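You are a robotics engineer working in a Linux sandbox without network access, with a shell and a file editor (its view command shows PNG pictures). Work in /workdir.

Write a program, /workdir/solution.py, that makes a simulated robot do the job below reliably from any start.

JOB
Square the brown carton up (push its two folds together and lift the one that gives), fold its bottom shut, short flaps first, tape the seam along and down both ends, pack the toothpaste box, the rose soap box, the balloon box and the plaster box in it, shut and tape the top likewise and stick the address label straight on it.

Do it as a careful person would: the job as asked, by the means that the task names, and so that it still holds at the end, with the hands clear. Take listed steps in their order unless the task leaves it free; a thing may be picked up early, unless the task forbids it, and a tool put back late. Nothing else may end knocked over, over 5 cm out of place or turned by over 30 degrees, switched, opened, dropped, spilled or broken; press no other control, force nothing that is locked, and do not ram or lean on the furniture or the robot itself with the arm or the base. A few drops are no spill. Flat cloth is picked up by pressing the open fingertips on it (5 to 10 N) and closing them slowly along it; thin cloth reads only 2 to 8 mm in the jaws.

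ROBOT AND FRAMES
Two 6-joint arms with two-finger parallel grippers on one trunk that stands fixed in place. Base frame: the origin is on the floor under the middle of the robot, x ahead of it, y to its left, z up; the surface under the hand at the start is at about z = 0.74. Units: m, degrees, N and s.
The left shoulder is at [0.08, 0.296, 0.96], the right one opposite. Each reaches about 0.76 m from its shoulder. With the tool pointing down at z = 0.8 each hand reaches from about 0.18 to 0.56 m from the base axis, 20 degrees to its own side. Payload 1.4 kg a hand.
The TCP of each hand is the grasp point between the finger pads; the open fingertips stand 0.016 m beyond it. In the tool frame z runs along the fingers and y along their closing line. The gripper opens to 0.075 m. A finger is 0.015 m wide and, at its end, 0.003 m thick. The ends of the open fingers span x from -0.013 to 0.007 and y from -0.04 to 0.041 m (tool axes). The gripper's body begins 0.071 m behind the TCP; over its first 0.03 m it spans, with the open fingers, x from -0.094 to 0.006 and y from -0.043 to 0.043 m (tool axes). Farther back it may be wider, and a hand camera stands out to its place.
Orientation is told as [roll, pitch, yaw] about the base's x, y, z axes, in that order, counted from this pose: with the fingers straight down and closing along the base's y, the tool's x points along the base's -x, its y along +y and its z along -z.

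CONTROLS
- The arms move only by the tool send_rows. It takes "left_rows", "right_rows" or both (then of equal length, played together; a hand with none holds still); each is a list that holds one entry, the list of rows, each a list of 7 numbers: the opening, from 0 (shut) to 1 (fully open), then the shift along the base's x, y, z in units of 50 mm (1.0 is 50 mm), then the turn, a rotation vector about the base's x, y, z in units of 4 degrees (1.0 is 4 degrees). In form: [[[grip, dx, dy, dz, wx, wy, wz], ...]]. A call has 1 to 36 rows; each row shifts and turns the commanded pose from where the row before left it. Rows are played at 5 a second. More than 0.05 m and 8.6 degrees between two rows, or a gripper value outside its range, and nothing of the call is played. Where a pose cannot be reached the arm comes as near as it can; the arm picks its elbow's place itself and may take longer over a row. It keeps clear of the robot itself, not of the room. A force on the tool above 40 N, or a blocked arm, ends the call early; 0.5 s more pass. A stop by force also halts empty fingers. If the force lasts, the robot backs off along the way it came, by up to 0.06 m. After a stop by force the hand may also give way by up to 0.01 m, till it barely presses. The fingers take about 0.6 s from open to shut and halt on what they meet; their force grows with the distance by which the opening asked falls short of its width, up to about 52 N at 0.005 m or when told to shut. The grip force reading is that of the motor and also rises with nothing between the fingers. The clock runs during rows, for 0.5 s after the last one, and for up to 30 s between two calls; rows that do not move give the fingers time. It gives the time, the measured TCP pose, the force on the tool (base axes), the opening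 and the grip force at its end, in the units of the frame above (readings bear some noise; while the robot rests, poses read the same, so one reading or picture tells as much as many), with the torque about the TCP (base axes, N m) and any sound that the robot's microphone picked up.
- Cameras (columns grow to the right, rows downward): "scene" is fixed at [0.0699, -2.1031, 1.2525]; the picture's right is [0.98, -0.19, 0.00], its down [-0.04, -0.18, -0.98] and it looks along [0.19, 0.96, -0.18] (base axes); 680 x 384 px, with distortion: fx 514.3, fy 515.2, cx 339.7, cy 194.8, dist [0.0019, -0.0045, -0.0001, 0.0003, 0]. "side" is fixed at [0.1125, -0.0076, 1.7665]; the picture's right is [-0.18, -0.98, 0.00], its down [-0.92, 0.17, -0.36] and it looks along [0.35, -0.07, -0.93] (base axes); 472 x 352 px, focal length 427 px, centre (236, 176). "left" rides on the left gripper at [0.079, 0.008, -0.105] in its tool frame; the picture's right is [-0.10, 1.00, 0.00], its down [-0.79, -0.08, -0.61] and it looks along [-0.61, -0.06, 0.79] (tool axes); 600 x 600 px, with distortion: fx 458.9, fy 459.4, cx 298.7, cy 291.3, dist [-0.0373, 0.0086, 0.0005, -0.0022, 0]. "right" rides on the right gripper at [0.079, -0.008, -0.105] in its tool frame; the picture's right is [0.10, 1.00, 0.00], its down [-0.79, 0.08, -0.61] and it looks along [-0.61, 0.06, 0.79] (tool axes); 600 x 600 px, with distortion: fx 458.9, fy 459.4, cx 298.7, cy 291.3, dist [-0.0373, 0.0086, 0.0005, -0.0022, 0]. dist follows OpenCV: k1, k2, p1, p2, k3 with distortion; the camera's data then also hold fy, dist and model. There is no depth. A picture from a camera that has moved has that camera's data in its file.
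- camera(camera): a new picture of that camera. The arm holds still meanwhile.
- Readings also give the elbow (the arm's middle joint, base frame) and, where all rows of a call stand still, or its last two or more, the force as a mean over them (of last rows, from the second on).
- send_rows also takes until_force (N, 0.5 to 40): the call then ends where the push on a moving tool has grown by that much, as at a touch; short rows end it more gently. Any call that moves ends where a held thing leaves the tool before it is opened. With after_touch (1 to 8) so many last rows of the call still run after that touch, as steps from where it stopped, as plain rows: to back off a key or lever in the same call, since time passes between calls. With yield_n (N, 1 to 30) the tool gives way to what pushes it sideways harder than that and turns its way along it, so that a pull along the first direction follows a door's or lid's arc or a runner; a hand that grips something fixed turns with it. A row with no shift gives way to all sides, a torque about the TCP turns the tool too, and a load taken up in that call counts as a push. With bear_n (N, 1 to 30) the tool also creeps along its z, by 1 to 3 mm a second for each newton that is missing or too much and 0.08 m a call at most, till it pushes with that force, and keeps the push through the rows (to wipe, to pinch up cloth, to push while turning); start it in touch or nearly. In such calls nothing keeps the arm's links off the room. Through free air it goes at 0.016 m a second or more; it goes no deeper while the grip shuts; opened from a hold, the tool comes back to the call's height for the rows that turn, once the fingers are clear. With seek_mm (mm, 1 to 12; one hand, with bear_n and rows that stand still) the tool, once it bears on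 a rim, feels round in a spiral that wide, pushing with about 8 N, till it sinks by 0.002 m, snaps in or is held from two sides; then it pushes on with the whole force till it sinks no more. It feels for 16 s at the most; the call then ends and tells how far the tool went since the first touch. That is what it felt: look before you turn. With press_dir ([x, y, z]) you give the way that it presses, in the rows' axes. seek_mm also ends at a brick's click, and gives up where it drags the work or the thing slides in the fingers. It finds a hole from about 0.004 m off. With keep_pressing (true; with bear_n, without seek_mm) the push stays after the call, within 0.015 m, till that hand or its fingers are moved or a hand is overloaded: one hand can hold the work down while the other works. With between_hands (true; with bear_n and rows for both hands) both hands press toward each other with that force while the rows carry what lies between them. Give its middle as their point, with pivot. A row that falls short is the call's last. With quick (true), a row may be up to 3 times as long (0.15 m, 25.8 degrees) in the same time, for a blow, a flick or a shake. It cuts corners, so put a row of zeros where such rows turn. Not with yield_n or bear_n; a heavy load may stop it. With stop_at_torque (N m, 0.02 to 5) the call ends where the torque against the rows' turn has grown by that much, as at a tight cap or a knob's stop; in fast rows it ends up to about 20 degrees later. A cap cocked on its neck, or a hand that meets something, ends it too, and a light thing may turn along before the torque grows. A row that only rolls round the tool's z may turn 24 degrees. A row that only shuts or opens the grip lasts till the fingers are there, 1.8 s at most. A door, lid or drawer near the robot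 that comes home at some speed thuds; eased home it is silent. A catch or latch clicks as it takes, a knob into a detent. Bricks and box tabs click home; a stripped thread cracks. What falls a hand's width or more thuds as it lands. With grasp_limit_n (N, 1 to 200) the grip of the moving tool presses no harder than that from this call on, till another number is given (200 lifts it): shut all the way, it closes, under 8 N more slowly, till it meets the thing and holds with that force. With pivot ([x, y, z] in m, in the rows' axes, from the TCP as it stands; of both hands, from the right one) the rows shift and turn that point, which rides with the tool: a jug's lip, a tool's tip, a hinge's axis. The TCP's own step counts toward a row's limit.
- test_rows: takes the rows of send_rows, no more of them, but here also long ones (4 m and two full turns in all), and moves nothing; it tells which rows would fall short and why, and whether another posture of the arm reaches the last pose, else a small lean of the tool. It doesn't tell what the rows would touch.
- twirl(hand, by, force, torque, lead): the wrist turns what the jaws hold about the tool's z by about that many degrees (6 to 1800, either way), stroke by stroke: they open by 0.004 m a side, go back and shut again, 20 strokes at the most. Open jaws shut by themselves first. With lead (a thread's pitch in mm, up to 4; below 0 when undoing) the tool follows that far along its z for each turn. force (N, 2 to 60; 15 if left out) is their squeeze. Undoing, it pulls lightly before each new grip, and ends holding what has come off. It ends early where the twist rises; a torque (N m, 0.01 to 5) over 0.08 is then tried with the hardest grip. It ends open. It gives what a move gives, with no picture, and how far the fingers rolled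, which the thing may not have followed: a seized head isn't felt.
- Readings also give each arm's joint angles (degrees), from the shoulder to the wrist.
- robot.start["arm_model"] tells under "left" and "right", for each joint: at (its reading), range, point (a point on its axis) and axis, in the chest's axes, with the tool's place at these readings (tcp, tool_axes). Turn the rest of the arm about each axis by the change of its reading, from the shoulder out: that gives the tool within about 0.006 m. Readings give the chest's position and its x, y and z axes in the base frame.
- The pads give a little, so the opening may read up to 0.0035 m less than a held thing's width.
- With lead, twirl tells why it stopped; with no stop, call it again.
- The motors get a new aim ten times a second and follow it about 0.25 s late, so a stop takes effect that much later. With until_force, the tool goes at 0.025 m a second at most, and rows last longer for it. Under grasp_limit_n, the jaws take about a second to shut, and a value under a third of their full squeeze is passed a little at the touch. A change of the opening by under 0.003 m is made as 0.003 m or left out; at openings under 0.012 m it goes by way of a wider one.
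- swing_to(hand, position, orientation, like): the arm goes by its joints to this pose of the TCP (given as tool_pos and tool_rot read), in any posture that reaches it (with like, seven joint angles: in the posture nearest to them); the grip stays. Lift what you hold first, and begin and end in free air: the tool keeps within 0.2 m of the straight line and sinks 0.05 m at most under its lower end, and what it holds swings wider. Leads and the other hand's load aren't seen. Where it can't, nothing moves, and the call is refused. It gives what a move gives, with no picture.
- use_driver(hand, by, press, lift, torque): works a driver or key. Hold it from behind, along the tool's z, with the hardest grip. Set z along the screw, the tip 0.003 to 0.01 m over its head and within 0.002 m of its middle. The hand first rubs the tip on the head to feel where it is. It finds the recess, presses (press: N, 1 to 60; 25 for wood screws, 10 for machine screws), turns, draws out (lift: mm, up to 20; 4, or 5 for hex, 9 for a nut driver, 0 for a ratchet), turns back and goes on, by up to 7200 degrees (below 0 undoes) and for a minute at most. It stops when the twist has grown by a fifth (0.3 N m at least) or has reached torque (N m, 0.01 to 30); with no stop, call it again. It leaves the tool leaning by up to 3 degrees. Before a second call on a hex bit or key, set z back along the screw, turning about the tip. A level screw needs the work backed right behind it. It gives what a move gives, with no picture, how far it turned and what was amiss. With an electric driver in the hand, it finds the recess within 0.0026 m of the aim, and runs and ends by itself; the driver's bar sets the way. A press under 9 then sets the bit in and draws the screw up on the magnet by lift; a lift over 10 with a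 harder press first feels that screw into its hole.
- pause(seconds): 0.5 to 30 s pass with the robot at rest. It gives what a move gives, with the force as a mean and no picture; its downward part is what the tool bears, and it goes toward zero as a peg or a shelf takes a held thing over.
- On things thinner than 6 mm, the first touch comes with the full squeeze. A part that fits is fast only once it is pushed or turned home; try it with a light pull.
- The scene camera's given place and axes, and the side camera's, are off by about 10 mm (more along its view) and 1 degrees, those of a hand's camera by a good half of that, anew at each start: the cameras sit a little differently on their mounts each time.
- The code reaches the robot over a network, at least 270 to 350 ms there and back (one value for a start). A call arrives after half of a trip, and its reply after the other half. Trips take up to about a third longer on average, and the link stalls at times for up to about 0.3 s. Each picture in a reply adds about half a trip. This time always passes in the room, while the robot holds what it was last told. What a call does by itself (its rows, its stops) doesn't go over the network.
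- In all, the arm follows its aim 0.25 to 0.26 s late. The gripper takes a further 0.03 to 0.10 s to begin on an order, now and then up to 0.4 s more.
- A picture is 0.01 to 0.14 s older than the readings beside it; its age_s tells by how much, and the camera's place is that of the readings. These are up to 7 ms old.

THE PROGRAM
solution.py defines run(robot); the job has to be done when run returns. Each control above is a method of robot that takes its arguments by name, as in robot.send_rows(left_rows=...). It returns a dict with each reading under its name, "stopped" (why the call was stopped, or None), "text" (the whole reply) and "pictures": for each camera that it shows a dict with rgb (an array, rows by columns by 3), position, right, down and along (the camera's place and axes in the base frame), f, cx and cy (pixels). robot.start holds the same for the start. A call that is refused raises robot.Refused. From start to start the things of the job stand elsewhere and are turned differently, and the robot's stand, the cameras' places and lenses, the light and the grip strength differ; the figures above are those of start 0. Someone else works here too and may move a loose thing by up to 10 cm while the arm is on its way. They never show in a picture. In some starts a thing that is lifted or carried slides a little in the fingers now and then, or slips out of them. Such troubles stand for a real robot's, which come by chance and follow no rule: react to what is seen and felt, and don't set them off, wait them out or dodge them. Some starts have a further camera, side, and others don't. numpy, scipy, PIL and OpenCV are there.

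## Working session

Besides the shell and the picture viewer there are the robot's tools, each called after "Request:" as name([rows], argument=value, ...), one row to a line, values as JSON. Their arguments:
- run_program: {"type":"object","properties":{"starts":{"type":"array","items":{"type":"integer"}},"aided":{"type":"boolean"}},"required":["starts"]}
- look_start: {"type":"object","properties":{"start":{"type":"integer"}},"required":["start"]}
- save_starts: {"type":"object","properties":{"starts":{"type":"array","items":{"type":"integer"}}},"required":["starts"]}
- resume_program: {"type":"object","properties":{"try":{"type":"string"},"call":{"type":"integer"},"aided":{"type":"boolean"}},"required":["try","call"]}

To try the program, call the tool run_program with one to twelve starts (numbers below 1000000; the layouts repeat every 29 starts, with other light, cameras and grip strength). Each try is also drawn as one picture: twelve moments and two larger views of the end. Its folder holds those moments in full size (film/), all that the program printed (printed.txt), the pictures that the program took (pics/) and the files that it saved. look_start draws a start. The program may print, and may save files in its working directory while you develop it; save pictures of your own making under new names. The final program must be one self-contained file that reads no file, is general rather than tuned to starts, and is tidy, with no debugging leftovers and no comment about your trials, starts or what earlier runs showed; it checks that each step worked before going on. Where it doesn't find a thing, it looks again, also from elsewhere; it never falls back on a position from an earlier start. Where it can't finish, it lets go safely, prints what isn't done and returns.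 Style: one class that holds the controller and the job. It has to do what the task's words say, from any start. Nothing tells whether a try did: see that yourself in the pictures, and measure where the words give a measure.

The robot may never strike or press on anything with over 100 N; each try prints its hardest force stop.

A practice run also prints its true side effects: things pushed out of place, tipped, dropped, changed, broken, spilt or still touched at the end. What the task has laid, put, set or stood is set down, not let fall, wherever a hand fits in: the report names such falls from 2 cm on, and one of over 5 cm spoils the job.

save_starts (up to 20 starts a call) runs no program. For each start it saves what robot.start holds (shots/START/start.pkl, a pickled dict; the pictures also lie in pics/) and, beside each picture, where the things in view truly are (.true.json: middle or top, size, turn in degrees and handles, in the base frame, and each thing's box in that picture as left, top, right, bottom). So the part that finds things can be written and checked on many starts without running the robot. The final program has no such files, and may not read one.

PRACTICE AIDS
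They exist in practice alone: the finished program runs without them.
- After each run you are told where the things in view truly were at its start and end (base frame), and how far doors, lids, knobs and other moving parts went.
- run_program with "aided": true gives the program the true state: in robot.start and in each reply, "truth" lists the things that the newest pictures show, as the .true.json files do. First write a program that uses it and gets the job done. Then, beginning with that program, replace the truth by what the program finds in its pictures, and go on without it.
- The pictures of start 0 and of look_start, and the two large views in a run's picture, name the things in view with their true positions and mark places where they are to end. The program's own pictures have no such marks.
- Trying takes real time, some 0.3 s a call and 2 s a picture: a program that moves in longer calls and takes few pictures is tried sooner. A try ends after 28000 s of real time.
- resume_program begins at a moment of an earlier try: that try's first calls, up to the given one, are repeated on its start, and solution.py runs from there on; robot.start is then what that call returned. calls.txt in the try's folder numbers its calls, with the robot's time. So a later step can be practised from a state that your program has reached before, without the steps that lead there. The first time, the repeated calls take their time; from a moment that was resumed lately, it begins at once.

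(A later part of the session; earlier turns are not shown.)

```bash
cd /workdir && cat src/p0.py src/p1.py src/dev.py mk.sh
```

```text
"""Erects, packs, tapes and labels a carton with two arms.

Poses are 4 x 4 matrices in the base frame; lengths are in metres and angles in degrees.
"""
import itertools

import cv2
import numpy as np
from scipy.optimize import least_squares
from scipy.spatial.transform import Rotation

X, Y, Z = np.eye(3)
HANDS = {'left': 1, 'right': -1}
TABLE = 0.74
TIP = 0.016
JOINT_RANGE = np.array([[-148, 173], [-88, 118], [2, 175], [-88, 88], [2, 178], [-118, 118]], float)
JOINT_STIFFNESS = np.array([300, 400, 400, 14, 12, 11.0])


def cos(a):
    return np.cos(np.radians(a))


def sin(a):
    return np.sin(np.radians(a))


def unit(v):
    return np.asarray(v, float) / np.linalg.norm(v)


def level(a):
    """The level unit vector with bearing a."""
    return np.array([cos(a), sin(a), 0.0])


def bearing(v):
    return np.degrees(np.arctan2(v[1], v[0]))


def wrap(a, period=360):
    return (a + period / 2) % period - period / 2


def pose(p=(0, 0, 0), R=np.eye(3)):
    T = np.eye(4)
    T[:3, :3], T[:3, 3] = R, p
    return T


def turn(axis, a, about=(0, 0, 0)):
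    """The rotation by a about an axis through a point."""
    R = Rotation.from_rotvec(unit(axis) * a, degrees=True).as_matrix()
    return pose(about - R @ np.asarray(about, float), R)


def aimed(p, z, x=None, y=None):
    """The pose at p with this z axis and its x or y axis as near as may be to the one given."""
    z = unit(z)
    x = unit(np.cross(y, z) if x is None else x - z * (x @ z))
    return pose(p, np.column_stack([x, np.cross(z, x), z]))


def apply(T, points):
    return np.asarray(points, float) @ T[:3, :3].T + T[:3, 3]


def step(A, B):
    """Shift and rotation vector that lead from pose A to pose B."""
    return B[:3, 3] - A[:3, 3], Rotation.from_matrix(B[:3, :3] @ A[:3, :3].T).as_rotvec(degrees=True)


def blend(A, B, k):
    shift, spin = step(A, B)
    return pose(A[:3, 3] + k * shift, Rotation.from_rotvec(k * spin, degrees=True).as_matrix() @ A[:3, :3])


inverse = np.linalg.inv


class Failed(Exception):
    """A step of the job could not be done."""


class Packer:
    def __init__(self, robot):
        self.robot = robot
        self.reading = robot.start
        self.aim = {h: self.tool(h) for h in HANDS}
        self.opening = {h: min(1.0, self.width(h) / 0.075) for h in HANDS}

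    # ---------------------------------------------------------------- kinematics

    @staticmethod
    def joints(h, T):
        """Joint angles for a tool pose, and their least margin to the limits (negative: out of reach)."""
        side = HANDS[h]
        x, z = T[:3, 0], T[:3, 2]
        wrist = T[:3, 3] - 0.1664 * z - 0.044 * x - (0.06, 0.3 * side, 0.96)
        out = unit(wrist * (1, 1, 0))
        across = np.array([-out[1], out[0], 0])
        pitch = wrap(np.degrees(np.arctan2(z @ out, z[2])) - 90) + 90
        r, up = wrist @ out - 0.02 - 0.074 * sin(pitch), wrist[2] - 0.074 * cos(pitch)
        bend = np.degrees(np.arccos(np.clip((r * r + up * up - 0.264 ** 2 - 0.2522 ** 2) / (2 * 0.264 * 0.2522), -1, 1)))
        shoulder = np.degrees(np.arctan2(r, up) - np.arctan2(0.2522 * sin(bend), 0.264 + 0.2522 * cos(bend)))
        elbow = bend + 13.76
        x0 = cos(pitch) * out - sin(pitch) * Z
        q = np.array([-side * bearing(out), shoulder, elbow, pitch - shoulder - elbow,
                      90 + side * np.degrees(np.arcsin(np.clip(z @ across, -1, 1))),
                      -side * np.degrees(np.arctan2(np.linalg.det([z, x0, x]), x @ x0))])
        stretch = bend - 12 - 1000 * max(0, np.hypot(r, up) - 0.5162)
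        return q, min((q - JOINT_RANGE[:, 0]).min(), (JOINT_RANGE[:, 1] - q).min(), stretch)

    @staticmethod
    def chain(h, q):
        """Tool pose, points on the six joint axes and those axes, for joint angles q."""
        side = HANDS[h]
        out = level(-side * q[0])
        across = np.array([-out[1], out[0], 0])
        link = lambda a: sin(a) * out + cos(a) * Z
        base = np.array([0.06, 0.3 * side, 0.96])
        shoulder = base + 0.02 * out
        elbow = shoulder + 0.264 * link(q[1])
        forearm = elbow + 0.2522 * link(q[1] + q[2] - 13.76)
        ahead, x0 = link(q[1] + q[2] + q[3]), link(q[1] + q[2] + q[3] + 90)
        wrist = forearm + 0.074 * ahead
        z = sin(q[4]) * ahead - side * cos(q[4]) * across
        x = cos(q[5]) * x0 - side * sin(q[5]) * np.cross(z, x0)
        return (aimed(wrist + 0.1664 * z + 0.044 * x, z, x=x),
                np.array([base, shoulder, elbow, forearm, wrist, wrist]),
                np.array([-side * Z, across, across, across, -side * x0, -side * z]))

    def margin(self, h, *poses):
        return min(self.joints(h, T)[1] for T in poses)

    def within_reach(self, h, T):
        """T, or the nearest pose that the arm can take; the place counts for more than the orientation."""
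        q, margin = self.joints(h, T)
        if margin >= 1.5:
            return T
        low, high = JOINT_RANGE[:, 0] + 1.5, JOINT_RANGE[:, 1] - 1.5
        low[2] = 27.5

        def miss(angles):
            shift, spin = step(self.chain(h, angles)[0], T)
            return np.r_[1500 * shift, spin]
        start = np.clip(q, low + 0.1, high - 0.1)
        return self.chain(h, least_squares(miss, start, bounds=(low, high), max_nfev=25).x)[0]

    def pushing(self, h, T, force, at=None):
        """The command under which the soft arm rests at T while it pushes with this force."""
        T = self.within_reach(h, T)
        q = self.joints(h, T)[0]
        _, points, axes = self.chain(h, q)
        at = apply(T, TIP * Z) if at is None else at
        torques = np.cross(axes, at - points) @ force
        return self.chain(h, q + np.degrees(torques / JOINT_STIFFNESS))[0]

    # ---------------------------------------------------------------- motion

    def tool(self, h):
        R = Rotation.from_euler('xyz', self.reading[h + '_tool_rot'], degrees=True).as_matrix()
        return pose(self.reading[h + '_tool_pos'], R @ np.diag([-1, 1, -1]))

    def fingertip(self, h):
        return apply(self.tool(h), TIP * Z)

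    def force(self, h):
        return np.array(self.reading[h + '_force'])

    def width(self, h):
        return self.reading[h + '_gripper_width']

    def play(self, paths, **options):
        """Sends lists of (pose, opening), one list a hand. Returns whether they were played to their end."""
        for first in range(0, len(next(iter(paths.values()))), 36):
            rows, aims = {}, {}
            for h, path in paths.items():
                aim, rows[h + '_rows'] = self.aim[h], [[]]
                for T, opening in path[first:first + 36]:
                    shift, spin = step(aim, self.within_reach(h, T))
                    k = min(1, 0.049 / max(np.linalg.norm(shift), 1e-9), 8.5 / max(np.linalg.norm(spin), 1e-9))
                    rows[h + '_rows'][0].append([float(v) for v in (opening, *(k * shift / 0.05), *(k * spin / 4))])
                    aim = pose(aim[:3, 3] + k * shift, Rotation.from_rotvec(k * spin, degrees=True).as_matrix() @ aim[:3, :3])
                aims[h] = aim, opening
            self.reading = self.robot.send_rows(**rows, **options)
            for h, (aim, opening) in aims.items():
                lost = self.reading['stopped'] or h + ' hand out of reach' in self.reading['text']
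                self.aim[h], self.opening[h] = self.tool(h) if lost else aim, opening
            if self.reading['stopped']:
                return False
        return True

    def legs(self, goals):
        """The goals of the hands (a pose, a (pose, opening) or a list of such), leg by leg."""
        goals = {h: g if isinstance(g, list) else [g] for h, g in goals.items() if g is not None}
        now = {h: (self.aim[h], self.opening[h]) for h in goals}
        for i in range(max(map(len, goals.values()))):
            leg = {}
            for h, way in goals.items():
                goal = way[min(i, len(way) - 1)]
                T, opening = goal if isinstance(goal, tuple) else (goal, now[h][1])
                leg[h], now[h] = (now[h][0], T, opening), (T, opening)
            yield leg

    def move(self, left=None, right=None, speed=0.03, spin=7, **options):
        """Moves along straight lines, by at most `speed` and `spin` a row."""
        paths = {}
        for leg in self.legs({'left': left, 'right': right}):
            n = int(np.ceil(max(max(np.linalg.norm(d) / limit for d, limit in zip(step(A, B), (speed, spin)))
                                for A, B, _ in leg.values()) - 1e-6)) or 1
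            for h, (A, B, opening) in leg.items():
                paths.setdefault(h, []).extend((blend(A, B, i / n), opening) for i in range(1, n + 1))
        return self.play(paths, **options)

    def swing(self, left=None, right=None, pace=1.0):
        """Moves through free air with the joints turning evenly."""
        paths = {}
        for leg in self.legs({'left': left, 'right': right}):
            ends = {h: [self.joints(h, self.within_reach(h, T))[0] for T in (A, B)] for h, (A, B, _) in leg.items()}
            between = lambda h, k: self.chain(h, ends[h][0] + k * (ends[h][1] - ends[h][0]))[0]
            n = max(np.linalg.norm(d) / limit for h in leg for k in np.arange(0, 1, 0.1)
                    for d, limit in zip(step(between(h, k), between(h, k + 0.1)), (0.004, 0.8)))
            n = int(np.ceil(n / pace)) or 1
            for h in leg:
                paths.setdefault(h, []).extend((between(h, i / n), leg[h][2]) for i in range(1, n + 1))
        done = self.play(paths)
        for h in paths:
            self.aim[h] = self.tool(h)
        return done

    def set_jaws(self, h, opening, **options):
        self.play({h: [(self.aim[h], opening)] * 2}, **options)


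import re, pickle
def rp(T): return np.round(Rotation.from_matrix(T[:3,:3]@np.diag([-1,1,-1])).as_euler('xyz',degrees=True)).astype(int)
def mm(v): return np.round(np.array(v)*1000).astype(int)
class Dev(Packer):
    def __init__(s,robot):
        s.truth={}; s.fresh=[]; s.note(robot.start); s.ncall=0
        super().__init__(robot)
    def note(s,rep):
        if rep.get('truth') is not None:
            for t in rep['truth']: s.truth[t['name']]=t
            s.fresh=[t['name'] for t in rep['truth']]
    def play(s,paths,**kw):
        for h,P in paths.items():
            m,T=min(((s.joints(h,T)[1],T) for T,_ in P),key=lambda a:a[0])
            if m<-2: print(f"  !! {s.reading['clock']:.0f}s reach {h} {m:.0f}",mm(T[:3,3]),np.round(s.joints(h,T)[0]).astype(int))
        ok=super().play(paths,**kw); rep=s.reading; s.note(rep)
        if rep['stopped'] and 'as much as was asked' not in rep['stopped']: print(f"   STOP {rep['clock']:.0f}s",rep['stopped'][:110])
        for l in rep['text'].split('\n'):
            if l and not re.match(r"(stops so|clock|left_|right_|chest|left joints|right joints|stopped)",l): print(f"   >> {rep['clock']:.0f}s",l[:200])
        return ok
    def pic(s,*cs):
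        for c in cs: rep=s.robot.camera(camera=c); s.note(rep)
        return rep['pictures'][c]
    def brief(s,*keys):
        o=[]
        for n in sorted(s.fresh):
            t=s.truth[n]
            if any(k in n for k in keys):
                m=''.join(w[0] for w in n.split()[2:]) if 'carton' in n else n.split()[-2]
                o.append(f"{m}:{t['now']:.0f}" if 'now' in t else f"{m or 'C'}:{mm(t.get('centre',t.get('top')))}y{t.get('yaw'):.0f}t{t.get('tilt')}")
        return ' '.join(o)
    def at(s,h): return f"{h[0]} tip{mm(s.fingertip(h))} F{np.round(s.force(h)).astype(int)} w{s.width(h)*1000:.0f}"
    def walls(s):
        s.pic('side'); a,b=[np.array(s.truth['brown carton %s wall'%h]['centre']) for h in HANDS]
        return (a+b)/2,unit((a-b)*[1,1,0])
#!/bin/bash
# ./mk.sh dev/eN.py ... : program parts + dev layer + experiment;  ./mk.sh final : the finished program
cd /workdir
if [ "$1" = final ]; then cat src/p[0-9]*.py src/run.py > solution.py; else cat src/p[0-9]*.py src/dev.py "$@" > solution.py; fi
python3 -m py_compile solution.py
```

```bash
cd /workdir && cat dev/st3.py dev/e12.py dev/e13.py dev/e14.py dev/st.py
```

```text
def both(f): return {h:f(h) for h in HANDS}
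def tipup(c,E0,yaw0,E1,yaw1,L,psi=25,th0=15,grip=15,over=12,s=-.02):
    def hand(E,yaw,ph,th,d=.06):
        u=level(yaw); f=np.cross(u,Z)
        a=f*cos(ph)-Z*sin(ph); n=Z*cos(ph)+f*sin(ph); e=f*cos(th)-Z*sin(th)
        return aimed(E-L*a+.174*n-d*e+s*u,e*cos(psi)+u*sin(psi),y=-np.cross(e,u))
    T=hand(E0,yaw0,0,th0); T[:3,3]=hand(E0,yaw0,0,0)[:3,3]; back=pose(-.05*np.cross(level(yaw0),Z)+.01*Z)@T
    c.swing(right=(pose(.08*Z)@back,1)); c.move(right=[back,T],speed=.015)
    c.set_jaws('right',0,grasp_limit_n=grip)
    def at(ph):
        k=np.clip((ph-5)/45,0,1); return hand(E0+(E1-E0)*k,yaw0+(yaw1-yaw0)*k,ph,max(th0,ph+over))
    c.move(right=[at(ph) for ph in (5,10,20,30,40,50,60,70,80,90)],speed=.015,spin=5); print('up',c.at('right'))
    c.set_jaws('right',.5); c.move(right=at(90)@pose(-.07*Z)); c.pic('side'); print(c.brief('inside','bottom flap'))
def shortflap(h,C,u,al,r,lam,mu=18,off=.025):
    out=u*HANDS[h]; f=np.cross(u,Z); d=Z*cos(al)-out*sin(al); n=out*cos(al)+Z*sin(al)
    tip=C+.1215*out+.047*Z+r*d+.005*n+off*f
    return aimed(tip,-Z*cos(lam)-out*sin(lam)+f*np.tan(np.radians(mu)),x=out)@pose(-TIP*Z)
def shorts(c,C,u,tops=(170,)):
    lam=lambda a: np.interp(a,[0,60,90,135,175],[45,42,35,25,5]); S=lambda h,a: shortflap(h,C,u,a,np.interp(a,[0,90],[.06,.05]),lam(a))
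    c.swing(**both(lambda h: (pose(.06*Z)@shortflap(h,C,u,-25,.07,45),0)))
    now=-20
    for top in tops:
        c.move(**both(lambda h: [S(h,a) for a in np.linspace(now,top,12)]),speed=.015,spin=5); c.pic('side')
        print(top,c.at('left'),c.at('right'),c.brief('bottom flap'))
        now=60
        c.move(**both(lambda h: [S(h,a) for a in np.linspace(top,now,5)[1:]]),speed=.015,spin=5); c.pic('side')
        print('   back',c.brief('bottom flap','inside'))
    c.move(**both(lambda h: pose(.10*Z+.05*HANDS[h]*u)@S(h,60)))
def longflap(h,C,u,al,r=.06,gap=0,e=.025,lam=42,mu=10,lift=0):
    s=HANDS[h]; f=np.cross(u,Z); out=f*s; d=Z*cos(al)-out*sin(al); n=out*cos(al)+Z*sin(al)
    tip=C+.0865*out+.051*Z+r*d+.003*n+s*e*u-gap/2*out+lift*Z
    if h=='left':
        w=level(bearing(u)+20); return aimed(tip,-Z*cos(52)-w*sin(52),x=w)@pose(-TIP*Z)
    return aimed(tip,-Z*cos(lam)-s*u*sin(lam)+f*np.tan(np.radians(mu)),x=s*u)@pose(-TIP*Z)
def longs(c,C,u):
    L=lambda a,**k: (longflap('left',C,u,a,gap=.05,**k),.71); R=lambda a,**k: (longflap('right',C,u,a,**k),0)
    c.swing(left=L(-22,lift=.07),right=R(-22,lift=.07)); c.move(left=L(-22),right=R(-22))
    for al,ar in ((0,0),(15,20),(30,45),(35,70),(35,90),(60,90),(80,90),(90,90)):
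        c.move(left=L(al),right=R(ar),speed=.008); c.pic('side'); print(al,ar,c.at('left'),c.at('right'),c.brief('bottom flap','inside'))
    c.move(right=R(90,lift=.08,e=.08)); c.pic('side'); print(c.at('left'),c.brief('bottom flap','inside'))
def tipup(c,E0,yaw0,E1,yaw1,L,psi=30,th0=20,grip=15):
    def hand(E,yaw,ph,th,d=.06):
        u=level(yaw); f=np.cross(u,Z)
        a=f*cos(ph)-Z*sin(ph); n=Z*cos(ph)+f*sin(ph); e=f*cos(th)-Z*sin(th)
        return aimed(E-L*a+.174*n-d*e,e*cos(psi)+u*sin(psi),y=-np.cross(e,u))
    T=hand(E0,yaw0,0,th0); T[:3,3]=hand(E0,yaw0,0,0)[:3,3]; back=pose(-.05*np.cross(level(yaw0),Z)+.01*Z)@T
    c.swing(right=(pose(.08*Z)@back,1)); c.move(right=[back,T],speed=.015); print(c.at('right'),mm(T[:3,3]))
    c.set_jaws('right',0,grasp_limit_n=grip); c.pic('side'); print('pinch',c.at('right'),c.brief('flap','wall'))
    def at(ph):
        k=np.clip((ph-5)/45,0,1); return hand(E0+(E1-E0)*k,yaw0+(yaw1-yaw0)*k,ph,min(85,max(th0,ph+20)))
    for a in ((5,10,20,30),(40,50),(60,70),(80,90)):
        c.move(right=[at(ph) for ph in a],speed=.015,spin=5); c.pic('side'); print(a[-1],c.at('right'),c.truth['brown carton right wall']['axis'],c.brief('flap','right wall'))
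    c.set_jaws('right',.5); c.move(right=at(90)@pose(-.07*Z)); c.pic('side'); print(c.brief('carton'))
def run(robot):
    c=Dev(robot); C,u=c.walls(); C[2]=.74
    tipup(c,C+.135*np.cross(u,Z),bearing(u),np.array([.42-.088,-.05,.74]),90,.186)
def shortflap(h,C,u,al,r,lam,mu=18,off=.025):
    out=u*HANDS[h]; f=np.cross(u,Z); d=Z*cos(al)-out*sin(al); n=out*cos(al)+Z*sin(al)
    tip=C+.1215*out+.047*Z+r*d+.005*n+off*f
    return aimed(tip,-Z*cos(lam)-out*sin(lam)+f*np.tan(np.radians(mu)),x=out)@pose(-TIP*Z)
def both(f): return {h:f(h) for h in HANDS}
def run(robot):
    c=Dev(robot); C,u=c.walls()
    S=lambda h,*a: (shortflap(h,C,u,*a),0)
    c.swing(**both(lambda h: (pose(.06*Z)@shortflap(h,C,u,-25,.07,45),0)))
    c.move(**both(lambda h: S(h,-20,.06,45)))
    lam=lambda a: np.interp(a,[0,60,90,135],[45,42,35,25]); r=lambda a: np.interp(a,[0,90],[.06,.05])
    now=-20
    for top in (45,90,110,125,140):
        c.move(**both(lambda h: [S(h,a,r(a),lam(a)) for a in np.linspace(now,top,6)[1:]]),speed=.012,spin=4); c.pic('side')
        print(top,c.at('left'),c.at('right'),c.brief('bottom flap','right wall','inside'))
        now=max(top-70,-10)
        c.move(**both(lambda h: [S(h,a,r(a),lam(a)) for a in np.linspace(top,now,4)[1:]]),speed=.012,spin=4); c.pic('side')
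        print('   back',c.brief('bottom flap','right wall'))
    c.move(**both(lambda h: (pose(.06*Z)@shortflap(h,C,u,-25,.07,45),0))); c.pic('side'); print(c.brief('carton'))
    robot.pause(seconds=20); c.pic('side'); print(c.brief('bottom flap'))
def run(robot):
    c=Dev(robot); C,u=c.walls(); C[2]=.74
    tipup(c,C+.135*np.cross(u,Z),bearing(u),np.array([.425,-.07,.74])-.088*level(7),97,.186,psi=40)
    C,u=c.walls(); shorts(c,C,u,(155,175))
    if c.truth['brown carton left bottom flap']['now']<50: return
    C,u=c.walls(); longs(c,C,u)
def square(c,robot,top=141):
    c.pic('side')
    t=c.truth['brown carton inside']; u=hv(t['yaw']+180); v=np.cross(u,ez)
    O=np.array(t['top'])+0.045*v; O[2]=0.74
    P=lambda U,V,Z: O+U*u+V*v+Z*ez
    yaw=t['yaw']+90
    def tip(h,p,R,F=0,D=0):
        a,b=loaded(h,p-0.016*R[:,2],R,F*u*(1 if h=='right' else -1)-D*ez,p); return a,b,0
    def zt(h): p,R=c.pose(h); return (p+0.016*R[:,2])[2]-0.74
    RL=lambda r: about(v,-r)@rot(0,-15,yaw); RR=lambda r: about(v,r)@rot(0,-15,yaw)
    rl,rr=20,2
    c.swing(left=tip('left',P(0.135,-0.01,0.10),RL(rl)),right=tip('right',P(-0.305,-0.01,0.10),RR(rr)))
    c.go(left=tip('left',P(0.135,-0.01,0.015),RL(rl)),right=tip('right',P(-0.305,-0.01,0.015),RR(rr)))
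    c.go(left=tip('left',P(0.135,-0.01,-0.01),RL(rl)),until_force=5,v=0.003); zl=zt('left')
    c.go(right=tip('right',P(-0.305,-0.01,-0.01),RR(rr)),until_force=5,v=0.003); zr=zt('right'); print(zl,zr)
    c.go(left=tip('left',P(0.126,-0.01,zl),RL(rl),0,0),right=tip('right',P(-0.296,-0.01,zr),RR(rr),0,0),v=0.01)
    def fold(th,sh,F,D=0):
        r=np.radians(th); a=np.interp(th,[0,85,108],[12,18,42]); d=np.interp(th,[0,45,108,150],[.008,.015,.015,.004])
        return tip('right',P(-0.123-0.17*np.cos(r)-.0035*np.sin(r)-sh-d*np.sin(np.radians(a)),-0.01,zr+.002+0.17*np.sin(r)-d*np.cos(np.radians(a))),RR(14-a),F,D)
    for F in (8,18):
        c.go(left=tip('left',P(0.123,-0.01,zl),RL(rl),F,4),right=tip('right',P(-0.293,-0.01,zr),RR(rr),F,0),v=0.008,w=3,tag=f'F{F}')
    for th,F in ((6,18),(12,16),(20,13),(30,9),(45,6),(60,4),(72,3)):
        c.go(left=tip('left',P(0.123,-0.01,zl),RL(rl),F,3),right=fold(th,0,F,F*np.sin(np.radians(th))*.4),v=0.008,w=3,tag=f'th{th}'); c.tr('right wall','inside')
    lean=lambda th,sh,roll: tip('left',P(0.126-sh-.03/np.tan(np.radians(th)),-0.01,zl+.03),RL(roll),2)
    c.go(left=lean(72,0,rl),v=.005); c.tr('right wall','inside')
    for th,sh,roll in ((75,.05,22),(85,.1,32),(95,.13,40),(108,.14,48)):
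        c.go(left=lean(th,sh,roll),right=fold(th,sh,2,1),v=0.008,w=3,tag=f'th{th}'); c.tr('right wall','inside')
    c.pic('side')
    c.go(left=[tip('left',P(0.05,-0.01,zl+0.07),RL(48)),tip('left',P(0.16,-0.01,0.15),RL(20))]); c.tr('right wall','inside')
    for th in (120,132,top):
        c.go(right=fold(th,sh,0,2),v=0.008,w=3,tag=f'th{th}'); c.tr('right wall','inside')
    c.pic('side')
    c.go(right=[fold(th,sh,0) for th in (120,100,80)],v=0.01); c.tr('right wall','inside')
    c.go(right=tip('right',P(-0.3,-0.01,0.23),RR(0))); c.pic('side'); c.tr('right wall','inside')
SG={'left':1,'right':-1}
def squeeze(h,C,u,th,be,gap,F=0,lift=0):
    """hand pose with the open tips on the end wall; C = point between the hands"""
    f=np.cross(u,ez); t=np.radians(th); b=np.radians(be); e=f*np.cos(t)-ez*np.sin(t); out=u*SG[h]
    z=e*np.cos(b)-out*np.sin(b); R=frame(z,x=-e*np.sin(b)-out*np.cos(b)); p=C+out*(.1235+gap)+.005*R[:,0]*-1
    return (*loaded(h,p-0.016*z,R,-out*F+ez*lift,p),.72)
def both(f): return {h:f(h) for h in SG}
def turn(c,C0,u0,C1,u1,far,low,off=(.02,.025),F=13):
    """quarter turn: the near face comes up. C0, C1: wall centre before and after; far, low: extent of the carton"""
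    f0=np.cross(u0,ez); f1=np.cross(u1,ez)
    def way(th,b0,b1):
        out=[]
        for k,lift in [(0,0),(0,.015)]+[(k,.02) for k in (.1,.2,.35,.5,.65,.8,.9)]+[(1,.008),(1,0)]:
            u=unit(u0+(u1-u0)*k); f=np.cross(u,ez); co,si=np.cos(k*np.pi/2),np.sin(k*np.pi/2)
            p=C0+(C1-C0)*k; p[2]=.74+far*si+low*co+lift
            out.append((p-off[0]*(f*co-ez*si)+off[1]*(ez*co+f*si),u,th+90*k,b0+(b1-b0)*k))
        return out
    m,th,b0,b1=max((min(ik(h,*squeeze(h,*w,g,f)[:2])[1] for h in SG for w,g,f in [(w,0,F) for w in W]+[(W[0],.025,0),(W[-1],.02,0)])-.05*(b0+b1),th,b0,b1) for th in range(8,33,4) for b0 in (35,50) for b1 in (35,50) for W in [way(th,b0,b1)])
    print('turn',m+.05*(b0+b1),th,b0,b1); W=way(th,b0,b1)
    c.swing(**both(lambda h: squeeze(h,W[0][0]+.08*ez,*W[0][1:],.04)))
    c.go(**both(lambda h: squeeze(h,*W[0],.025)))
    c.go(**both(lambda h: [squeeze(h,*W[0],0),squeeze(h,*W[0],0,F)]),v=.008); c.tr('right wall','left wall')
    c.go(**both(lambda h: [squeeze(h,*w,0,F,.5) for w in W[1:6]]),v=.015,w=5); c.pic('side'); c.tr('right wall','left wall','inside')
    c.go(**both(lambda h: [squeeze(h,*w,0,F,.5) for w in W[6:-1]]),v=.015,w=5); c.pic('side'); c.tr('right wall','left wall','inside')
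    c.go(**both(lambda h: squeeze(h,*W[-1],0,F)),v=.004); c.tr('right wall','left wall','inside')
    c.go(**both(lambda h: [squeeze(h,*W[-1],0),squeeze(h,*W[-1],.02)]),v=.008)
    c.go(**both(lambda h: squeeze(h,W[-1][0]+.08*ez,u1,th+65,b1,.06))); c.pic('side'); c.tr('carton')
```

View /workdir/start0/pics/000_side.png

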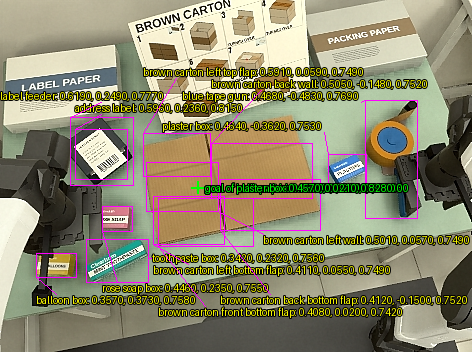

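```bash
cd /workdir && cat tmp/tab.py && python3 tmp/tab.py | head -40; cat shots/3/pics/000_side.true.json | head -c 5000
```

```text
import json,pickle
for i in range(32):
    T={}
    for c in ['side','left','right','scene']:
        try: d=json.load(open(f'shots/{i}/pics/000_{c}.true.json'))
        except: continue
        for t in d['things']: T.setdefault(t['name'],t)
    s=pickle.load(open(f'shots/{i}/start.pkl','rb'))
    def f(n):
        t=T.get(n)
        if not t: return '      none        '
        p=t.get('centre',t.get('top'))
        return '%.3f %6.3f %4.0f'%(*p[:2],t['yaw'])
    g=T.get('blue tape gun')
    print('%2d'%i,'C',f('brown carton inside'),T['brown carton inside']['size'],'%.3f'%T['brown carton inside']['top'][2],'G',f('blue tape gun'),'L',f('address label'),'T',f('toothpaste box'),'S',f('rose soap box'),'B',f('balloon box'),'P',f('plaster box'), len(s['pictures'].keys()), s['chest position'])
 0 C 0.457  0.021  -89 [0.228, 0.158] 0.828 G 0.468 -0.483  -14 L 0.596  0.236  -59 T 0.342  0.232  -73 S 0.446  0.235 -101 B 0.357  0.373 -102 P 0.464 -0.362  -76 4 [0.0002, 0.0, 0.96]
 1 C 0.472  0.099  -81 [0.228, 0.158] 0.828 G       none         L 0.617  0.338  -95 T 0.383  0.313   67 S 0.494  0.371  114 B 0.538  0.529  -38 P 0.380 -0.240  -81 4 [0.0001, 0.0001, 0.9601]
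 2 C 0.466  0.114  -91 [0.228, 0.158] 0.828 G       none         L 0.713  0.321  -80 T 0.421  0.342   71 S 0.598  0.325  151 B 0.571  0.468   32 P 0.428 -0.280 -104 4 [0.0, 0.0, 0.9599]
 3 C 0.405 -0.005  -90 [0.228, 0.158] 0.828 G 0.484 -0.441   10 L 0.535  0.240  -90 T 0.310  0.191  104 S 0.419  0.245  168 B 0.351  0.367  138 P 0.335 -0.370  -93 4 [-0.0002, -0.0, 0.9601]
 4 C 0.354  0.019  -64 [0.228, 0.158] 0.828 G       none         L 0.483  0.313  -83 T 0.337  0.421  -96 S 0.345  0.218    1 B 0.452  0.486  155 P 0.321 -0.291 -101 4 [-0.0001, -0.0002, 0.96]
 5 C 0.362  0.165 -103 [0.228, 0.158] 0.828 G 0.431 -0.262   -3 L 0.523  0.413  -62 T 0.286  0.405  -92 S 0.376  0.393  177 B 0.361  0.525  101 P 0.300 -0.200  -98 4 [0.0001, 0.0, 0.96]
 6 C 0.405  0.145  -90 [0.228, 0.158] 0.828 G       none         L 0.535  0.390  -90 T 0.296  0.422   78 S 0.410  0.345  -93 B 0.415  0.499   -8 P 0.335 -0.220  -93 4 [-0.0001, 0.0001, 0.9601]
 7 C 0.458  0.107 -113 [0.228, 0.158] 0.828 G       none         L 0.465  0.331  -98 T 0.356  0.324 -120 S 0.399  0.479  108 B 0.550  0.483  -98 P 0.330 -0.270  -87 4 [-0.0002, 0.0001, 0.9599]
 8 C 0.400  0.011  -82 [0.228, 0.158] 0.828 G 0.550 -0.422   10 L 0.648  0.271  -83 T 0.446  0.279  -99 S 0.543  0.250 -103 B 0.565  0.457  -58 P 0.425 -0.320  -87 4 [-0.0001, -0.0002, 0.9601]
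 9 C 0.391  0.033  -76 [0.228, 0.158] 0.828 G       none         L 0.603  0.273  -94 T 0.382  0.448   45 S 0.476  0.243 -157 B 0.502  0.429  176 P 0.443 -0.361  -83 4 [0.0001, 0.0002, 0.9601]
10 C 0.438  0.144  -85 [0.228, 0.158] 0.828 G       none         L 0.651  0.356  -95 T 0.410  0.369  103 S 0.519  0.344  -51 B 0.436  0.506  -56 P 0.471 -0.193  -78 4 [0.0001, 0.0001, 0.9601]
11 C 0.428  0.143  -72 [0.228, 0.158] 0.828 G       none         L 0.694  0.359 -114 T 0.441  0.538 -126 S 0.527  0.372  -98 B 0.685  0.500   23 P 0.529 -0.199 -103 4 [-0.0, 0.0001, 0.9599]
12 C 0.439  0.001  -73 [0.228, 0.158] 0.828 G       none         L 0.586  0.280 -104 T 0.404  0.384  -63 S 0.416  0.255  -99 B 0.322  0.194  -31 P 0.380 -0.291  -79 4 [0.0, 0.0, 0.9599]
13 C 0.378 -0.037  -73 [0.228, 0.158] 0.828 G       none         L 0.605  0.196 -119 T 0.369  0.267    5 S 0.380  0.180 -104 B 0.411  0.372   79 P 0.323 -0.380  -73 4 [0.0001, -0.0001, 0.9599]
14 C 0.401  0.120  -95 [0.228, 0.158] 0.828 G       none         L 0.490  0.421  -97 T 0.283  0.354  -90 S 0.363  0.302 -176 B 0.361  0.451   78 P 0.328 -0.231  -86 4 [0.0001, 0.0001, 0.9601]
15 C 0.392  0.087  -92 [0.228, 0.158] 0.828 G       none         L 0.577  0.325  -71 T 0.370  0.298  -88 S 0.462  0.295  -83 B 0.615  0.505 -173 P 0.400 -0.263  -94 4 [-0.0001, 0.0, 0.96]
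16 C 0.419 -0.064  -78 [0.228, 0.158] 0.828 G       none         L 0.498  0.211  -77 T 0.290  0.231 -101 S 0.281  0.093 -126 B 0.396  0.215    3 P 0.312 -0.293  -99 4 [0.0, -0.0002, 0.9599]
17 C 0.413 -0.020 -106 [0.228, 0.158] 0.828 G       none         L 0.526  0.276  -82 T 0.317  0.279 -104 S 0.414  0.171   90 B 0.426  0.287  -98 P 0.377 -0.353 -103 4 [-0.0001, 0.0, 0.96]
18 C 0.483  0.112 -111 [0.228, 0.158] 0.828 G       none         L 0.623  0.345  -94 T 0.377  0.254 -104 S 0.471  0.326  -89 B 0.426  0.517 -173 P 0.366 -0.268  -85 4 [0.0, 0.0001, 0.9602]
19 C 0.427 -0.018  -70 [0.228, 0.158] 0.828 G       none         L 0.651  0.255 -116 T 0.395  0.281   82 S 0.488  0.216  -89 B 0.496  0.380   58 P 0.404 -0.343  -90 4 [-0.0001, -0.0, 0.96]
20 C 0.477  0.078  -96 [0.228, 0.158] 0.828 G       none         L 0.555  0.299  -56 T 0.453  0.426  -92 S 0.356  0.263  -94 B 0.352  0.421  -65 P 0.323 -0.295 -102 4 [0.0, -0.0002, 0.96]
21 C 0.416  0.146  -87 [0.228, 0.158] 0.828 G       none         L 0.520  0.413 -124 T 0.317  0.370  -83 S 0.399  0.378  -96 B 0.403  0.576 -132 P 0.342 -0.210  -98 4 [-0.0001, 0.0001, 0.9601]
22 C 0.455 -0.005  -90 [0.228, 0.158] 0.828 G       none         L 0.585  0.240  -90 T 0.582  0.357  169 S 0.357  0.295   70 B 0.464  0.255  122 P 0.385 -0.370  -93 4 [-0.0001, -0.0001, 0.96]
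23 C 0.474  0.136  -95 [0.228, 0.158] 0.828 G       none         L 0.643  0.371  -83 T 0.374  0.433  -86 S 0.498  0.342  143 B 0.504  0.460 -116 P 0.394 -0.240  -64 4 [-0.0, -0.0001, 0.96]
24 C 0.457 -0.038  -70 [0.228, 0.158] 0.828 G       none         L 0.600  0.203  -58 T 0.392  0.373 -101 S 0.427  0.182  -45 B 0.504  0.385   14 P 0.389 -0.332  -61 4 [-0.0002, -0.0001, 0.9599]
25 C 0.405  0.145  -90 [0.228, 0.158] 0.828 G 0.484 -0.291   10 L 0.535  0.390  -90 T 0.327  0.349  -66 S 0.440  0.387  163 B 0.442  0.481   78 P 0.335 -0.220  -93 4 [0.0, 0.0001, 0.9598]
26 C 0.476 -0.012  -97 [0.228, 0.158] 0.828 G       none         L 0.585  0.240  -90 T 0.380  0.240  -87 S 0.459  0.203   80 B 0.520  0.356   16 P 0.385 -0.370  -93 4 [-0.0, 0.0, 0.9601]
27 C 0.457  0.014  -87 [0.228, 0.158] 0.828 G       none         L 0.644  0.261  -73 T 0.413  0.241  -98 S 0.487  0.258   96 B 0.518  0.399  -23 P 0.422 -0.319  -76 4 [-0.0, -0.0, 0.9601]
28 C 0.475  0.177  -87 [0.228, 0.158] 0.828 G       none         L 0.674  0.392 -124 T 0.421  0.396  -83 S 0.528  0.432   -9 B 0.438  0.533 -107 P 0.424 -0.157  -97 4 [-0.0, 0.0, 0.96]
29 C 0.457  0.021  -89 [0.228, 0.158] 0.828 G       none         L 0.596  0.235  -59 T 0.342  0.232  -73 S 0.446  0.234 -101 B 0.358  0.373 -102 P 0.464 -0.362  -76 4 [-0.0, -0.0001, 0.9599]
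30 C 0.472  0.099  -81 [0.228, 0.158] 0.828 G       none         L 0.617  0.338  -95 T 0.383  0.313   67 S 0.494  0.371  114 B 0.538  0.529  -38 P 0.380 -0.240  -81 4 [-0.0001, 0.0001, 0.9599]
31 C 0.466  0.114  -91 [0.228, 0.158] 0.828 G       none         L 0.713  0.321  -80 T 0.421  0.342   71 S 0.598  0.325  151 B 0.571  0.468   32 P 0.428 -0.280 -104 4 [-0.0, 0.0001, 0.9601]
{"time_s": 0.0, "things": [{"name": "toothpaste box", "centre": [0.31, 0.191, 0.756], "size": [0.135, 0.038, 0.032], "yaw": 104.0, "tilt": 0, "foot_top_z": [0.74, 0.772], "box": [180, 161, 219, 189]}, {"name": "brown carton inside", "top": [0.405, -0.005, 0.828], "size": [0.228, 0.158], "yaw": -90.0}, {"name": "rose soap box", "centre": [0.419, 0.245, 0.755], "size": [0.082, 0.054, 0.03], "yaw": 168.0, "tilt": 0, "foot_top_z": [0.74, 0.77], "box": [195, 131, 223, 157]}, {"name": "balloon box", "centre": [0.351, 0.367, 0.758], "size": [0.072, 0.048, 0.036], "yaw": 138.0, "tilt": 0, "foot_top_z": [0.74, 0.776], "box": [160, 127, 183, 145]}, {"name": "plaster box", "centre": [0.335, -0.37, 0.753], "size": [0.078, 0.05, 0.026], "yaw": -93.0, "tilt": 0, "foot_top_z": [0.74, 0.766], "box": [317, 266, 347, 296]}, {"name": "address label", "centre": [0.535, 0.24, 0.815], "size": [0.076, 0.114, 0.0], "yaw": -90.0, "tilt": 0, "foot_top_z": [0.814, 0.816], "box": [212, 98, 250, 133]}, {"name": "blue tape gun", "centre": [0.484, -0.441, 0.769], "size": [0.307, 0.125, 0.058], "yaw": 10.0, "tilt": 0, "foot_top_z": [0.74, 0.798], "handles": [[0.395, -0.474, 0.769]], "box": [362, 226, 419, 308]}, {"name": "brown carton right bottom flap", "centre": [0.36, -0.21, 0.745], "handles": [[0.325, -0.183, 0.744]], "moves": "turns", "axis": [0.0, 1.0, -0.03], "pivot": [0.403, -0.21, 0.745], "now": -0.0, "shut_open": [90.0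, 0.0]}, {"name": "brown carton back bottom flap", "centre": [0.356, -0.175, 0.752], "handles": [[0.321, -0.214, 0.752]], "moves": "turns", "axis": [0.0, -1.0, 0.0], "pivot": [0.399, -0.175, 0.752], "now": 0.0, "shut_open": [90.0, 0.0], "box": [255, 203, 325, 269]}, {"name": "brown carton right wall", "centre": [0.45, -0.21, 0.745], "moves": "turns", "axis": [-1.0, 0.0, 0.0], "pivot": [0.45, -0.125, 0.743], "now": 2.0, "shut_open": [90.0, 0.0]}, {"name": "brown carton back wall", "centre": [0.45, -0.175, 0.752], "moves": "turns", "axis": [-1.0, 0.0, 0.0], "pivot": [0.45, -0.295, 0.75], "now": 178.0, "shut_open": [90.0, 0.0], "box": [270, 181, 344, 250]}, {"name": "brown carton right top flap", "centre": [0.54, -0.21, 0.745], "handles": [[0.575, -0.21, 0.745]], "moves": "turns", "axis": [0.0, -1.0, 0.03], "pivot": [0.497, -0.21, 0.745], "now": -0.0, "shut_open": [90.0, 0.0]}, {"name": "brown carton back top flap", "centre": [0.544, -0.175, 0.752], "handles": [[0.579, -0.175, 0.752]], "moves": "turns", "axis": [0.0, 1.0, 0.0], "pivot": [0.501, -0.175, 0.752], "now": 0.0, "shut_open": [90.0, 0.0], "box": [289, 164, 358, 225]}]}
```

```bash
cd /workdir && ls runs/013_start3/pics runs/029_start3/pics | head -80; cat dev/e7.py; cat tmp/s6.py; cat dev/cam.py mont.py
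```

```text
runs/013_start3/pics:
000_left.json
000_left.png
000_right.json
000_right.png
000_scene.json
000_scene.png
000_side.json
000_side.png
001_side.json
001_side.png
009_side.json
009_side.png
017_side.json
017_side.png
020_right.json
020_right.png
025_side.json
025_side.png
027_side.json
027_side.png
030_left.json
030_left.png
031_side.json
031_side.png
033_left.json
033_left.png
038_left.json
038_left.png
046_left.json
046_left.png
047_side.json
047_side.png
050_left.json
050_left.png
052_left.json
052_left.png
054_left.json
054_left.png
057_left.json
057_left.png
059_left.json
059_left.png
062_left.json
062_left.png
063_side.json
063_side.png

runs/029_start3/pics:
062_side.json
062_side.png
063_side.json
063_side.png
068_side.json
068_side.png
071_side.json
071_side.png
073_side.json
073_side.png
076_side.json
076_side.png
078_side.json
078_side.png
081_side.json
081_side.png
083_side.json
083_side.png
086_side.json
086_side.png
088_side.json
088_side.png
091_side.json
091_side.png
093_side.json
093_side.png
096_side.json
096_side.png
ROLLER=np.array([.142,-.051,0])
def grasp(tilt,flip,xg=-.05,z=-.024):
    R=rot(0,-tilt,180*flip); return np.array([xg,-.0175,z])-0.016*R[:,2],R
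def run(robot):
    c=Arm(robot); c.pic('side'); t=c.truth['blue tape gun']; gp=np.array(t['centre']); gR=about(ez,t['yaw'])
    def hold(G,p,R,g=None): return p+R@G[0],R@G[1],g
    G=grasp(30,0,-.055)
    c.swing(right=hold(G,gp+.12*ez,gR,.7),left=(*look([.45,-.12,.77],-50,35,.36),1))
    c.go(right=hold(G,gp+.03*ez,gR)); c.go(right=hold(G,gp,gR),v=.008); c.go(right=(None,None,0),n=4); c.tr('gun')
    c.go(right=hold(G,gp+.06*ez,gR),v=.01); c.pic('side'); c.tr('gun'); print(robot.pause(seconds=1)['text'][-700:])
    gp=np.array([.44,-.47,.769]); gR=about(ez,90)
    c.go(right=hold(G,gp+.06*ez,gR),w=6); c.go(right=hold(G,gp+.002*ez,gR),v=.008); c.go(right=(None,None,.7),n=3)
    c.go(right=hold(G,gp+.1*ez,gR)); c.pic('side'); c.tr('gun')
    t=c.truth['blue tape gun']; gp=np.array(t['centre']); gR=about(ez,t['yaw']); G=grasp(0,1,-.05)
    c.swing(right=hold(G,gp+.09*ez,gR)); c.pic('right')
    c.go(right=hold(G,gp+.03*ez,gR)); c.go(right=hold(G,gp,gR),v=.008); c.go(right=(None,None,0),n=4); c.pic('side'); c.tr('gun')
    c.go(right=hold(G,gp+.15*ez,gR),v=.015); c.pic('side'); c.tr('gun')
    T=hv(125); C=np.array([.46,-.14,.754+.011])
    def gun(e,dz,gam,F=(0,0,0)):
        x=-ez*np.cos(np.radians(gam))+T*np.sin(np.radians(gam)); z=np.cross(ez,T); R=np.column_stack([x,np.cross(z,x),z]); p=C+e*T+dz*ez
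        return (*loaded('right',*hold(G,p-R@ROLLER,R)[:2],F,p),0)
    def rep(tag):
        p,R=c.pose('right'); Rg=R@G[1].T; r=p+Rg@(ROLLER-G[0])-C
        print('  ',tag,'roller e,s,z',np.round([r@T,r@np.cross(ez,T),r[2]],4),'gam',round(np.degrees(np.arctan2(Rg[:,0]@T,-Rg[2,0])),1)); c.tr('tape','inside')
    c.swing(right=gun(-.09,.12,-20),speed=.6); c.pic('left','side'); rep('air')
    c.go(right=gun(-.09,.03,-20),v=.01); c.pic('left'); rep('near')
    for F in (0,3,7): c.go(right=gun(-.09,0,-20,(0,0,-F)),v=.006); rep(f'F{F}')
    c.pic('left')
    for e in (-.06,-.03,0,.03,.06): c.go(right=gun(e,0,-20,(0,0,-7)),v=.006); rep(f'e{e}')
    c.pic('left','side'); rep('')
    for gam in (0,20,35,50,65): c.go(right=gun(.06,0,gam,(0,0,-5)),v=.01,w=3); c.pic('left'); rep(f'g{gam}')
    c.go(right=gun(.06,.08,50),v=.01); c.pic('left','side'); rep('up')
    print([t for t in c.truth.values() if 'tape' in t['name']])
import sys; sys.path.insert(0,'.')
from solution import *
P=Packer.__new__(Packer); ROLLER=np.array([.142,-.051,0])
def grasp(tilt,flip,xg=-.05):
    z=-Z*cos(tilt)+X*sin(tilt); return aimed([xg,-.0175,-.024],z,x=X if flip else -X)@pose(-TIP*Z)
def gun(C,T,e,dz,g):
    t=level(T); return aimed(C+e*t+dz*Z,np.cross(Z,t),x=-Z*cos(g)+t*sin(g))@pose(-ROLLER)
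def path(g0): return [(-.15,-.05,g0),(-.135,.01,g0),(-.04,.011,g0),(.05,.011,-30),(.13,.01,-70),(.135,-.06,-72),(.15,-.06,-45)]
for h in HANDS:
 for flip,tilts in ((0,(30,40)),(1,(-20,0,20,40))):
  for g0 in (-15,10):
   out=[]
   for xc,yc in ((.40,-.12),(.48,-.12),(.40,0),(.48,0),(.42,.08)):
    best=(-999,)
    for T in range(0,181,15):
      for t in tilts:
        G=grasp(t,flip); m=99
        for top in (.93,.845):
          for w in path(g0):
            H=gun(np.array([xc,yc,top]),T,*w)@G; W=apply(H,[-.044,0,-.17]); m=min(m,P.joints(h,H)[1],400*max(W[0]-.19,W[2]-.98)+10)
        best=max(best,(round(m),T,t))
    out.append(best)
   print(h,'flip' if flip else 'nat ',g0,out)
import json, numpy as np, cv2
from PIL import Image
def load(f):
    d=json.load(open(f.replace('.png','.json'))); d['rgb']=np.array(Image.open(f).convert('RGB')); return d
def proj(c,P):
    Q=(np.asarray(P,float)-c['position'])@np.array([c['right'],c['down'],c['along']]).T
    x=Q[...,0]/Q[...,2]; y=Q[...,1]/Q[...,2]; k1,k2,p1,p2,k3=c.get('dist',[0]*5); r=x*x+y*y; k=1+k1*r+k2*r*r+k3*r**3
    return np.stack([c['f']*(x*k+2*p1*x*y+p2*(r+2*x*x))+c['cx'],c.get('fy',c['f'])*(y*k+p1*(r+2*y*y)+2*p2*x*y)+c['cy']],-1)
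def ray(c,uv):
    K=np.array([[c['f'],0,c['cx']],[0,c.get('fy',c['f']),c['cy']],[0,0,1]]); uv=np.array(uv,float)
    n=cv2.undistortPoints(uv.reshape(-1,1,2),K,np.array(c.get('dist',[0]*5),float)).reshape(-1,2)
    return (np.c_[n,np.ones(len(n))]@np.array([c['right'],c['down'],c['along']])).reshape(uv.shape[:-1]+(3,))
def onz(c,uv,z):
    d=ray(c,uv); p=np.array(c['position']); return p+d*((z-p[2])/d[...,2])[...,None]
def ortho(c,O,a,b,ra,rb,res,grid=0.01):
    A,B=np.meshgrid(np.arange(ra[0],ra[1],res),np.arange(rb[0],rb[1],res))
    uv=proj(c,np.array(O)+A[...,None]*np.array(a)+B[...,None]*np.array(b)).astype(np.float32)
    im=cv2.remap(c['rgb'],uv[...,0],uv[...,1],cv2.INTER_CUBIC)
    if grid:
        o=im.copy()
        for v in np.arange(np.ceil(ra[0]/grid),ra[1]/grid):
            x=int(round((v*grid-ra[0])/res)); cv2.line(o,(x,0),(x,im.shape[0]),(255,0,0) if v%5==0 else (0,200,255),1)
        for v in np.arange(np.ceil(rb[0]/grid),rb[1]/grid):
            y=int(round((v*grid-rb[0])/res)); cv2.line(o,(0,y),(im.shape[1],y),(255,0,0) if v%5==0 else (0,200,255),1)
        im=cv2.addWeighted(im,.7,o,.3,0)
    return im
#!/usr/bin/env python3
# usage: mont.py cols size files...  (hand pictures are turned by 180 deg) -> tmp/m.png
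import sys
from PIL import Image, ImageDraw
cols=int(sys.argv[1]); size=int(sys.argv[2]); fs=sys.argv[3:]
ims=[]
for f in fs:
    im=Image.open(f).convert('RGB')
    b=f.split('/')[-1]
    if ('_left' in b or '_right' in b) and im.size[0]==im.size[1]: im=im.rotate(180)
    k=size/im.size[0]; im=im.resize((size,int(im.size[1]*k)),Image.LANCZOS)
    ImageDraw.Draw(im).text((3,3),b,fill=(255,0,0)); ims.append(im)
rows=[ims[i:i+cols] for i in range(0,len(ims),cols)]
W=Image.new('RGB',(size*cols,sum(max(i.size[1] for i in r) for r in rows))); y=0
for r in rows:
    for j,im in enumerate(r): W.paste(im,(j*size,y))
    y+=max(i.size[1] for i in r)
W.save('/workdir/tmp/m.png')
```

```bash
cd /workdir && ./mont.py 3 560 runs/013_start3/pics/020_right.png runs/013_start3/pics/030_left.png runs/013_start3/pics/033_left.png runs/013_start3/pics/038_left.png runs/013_start3/pics/046_left.png runs/013_start3/pics/052_left.png
```

```text
(no output)
```

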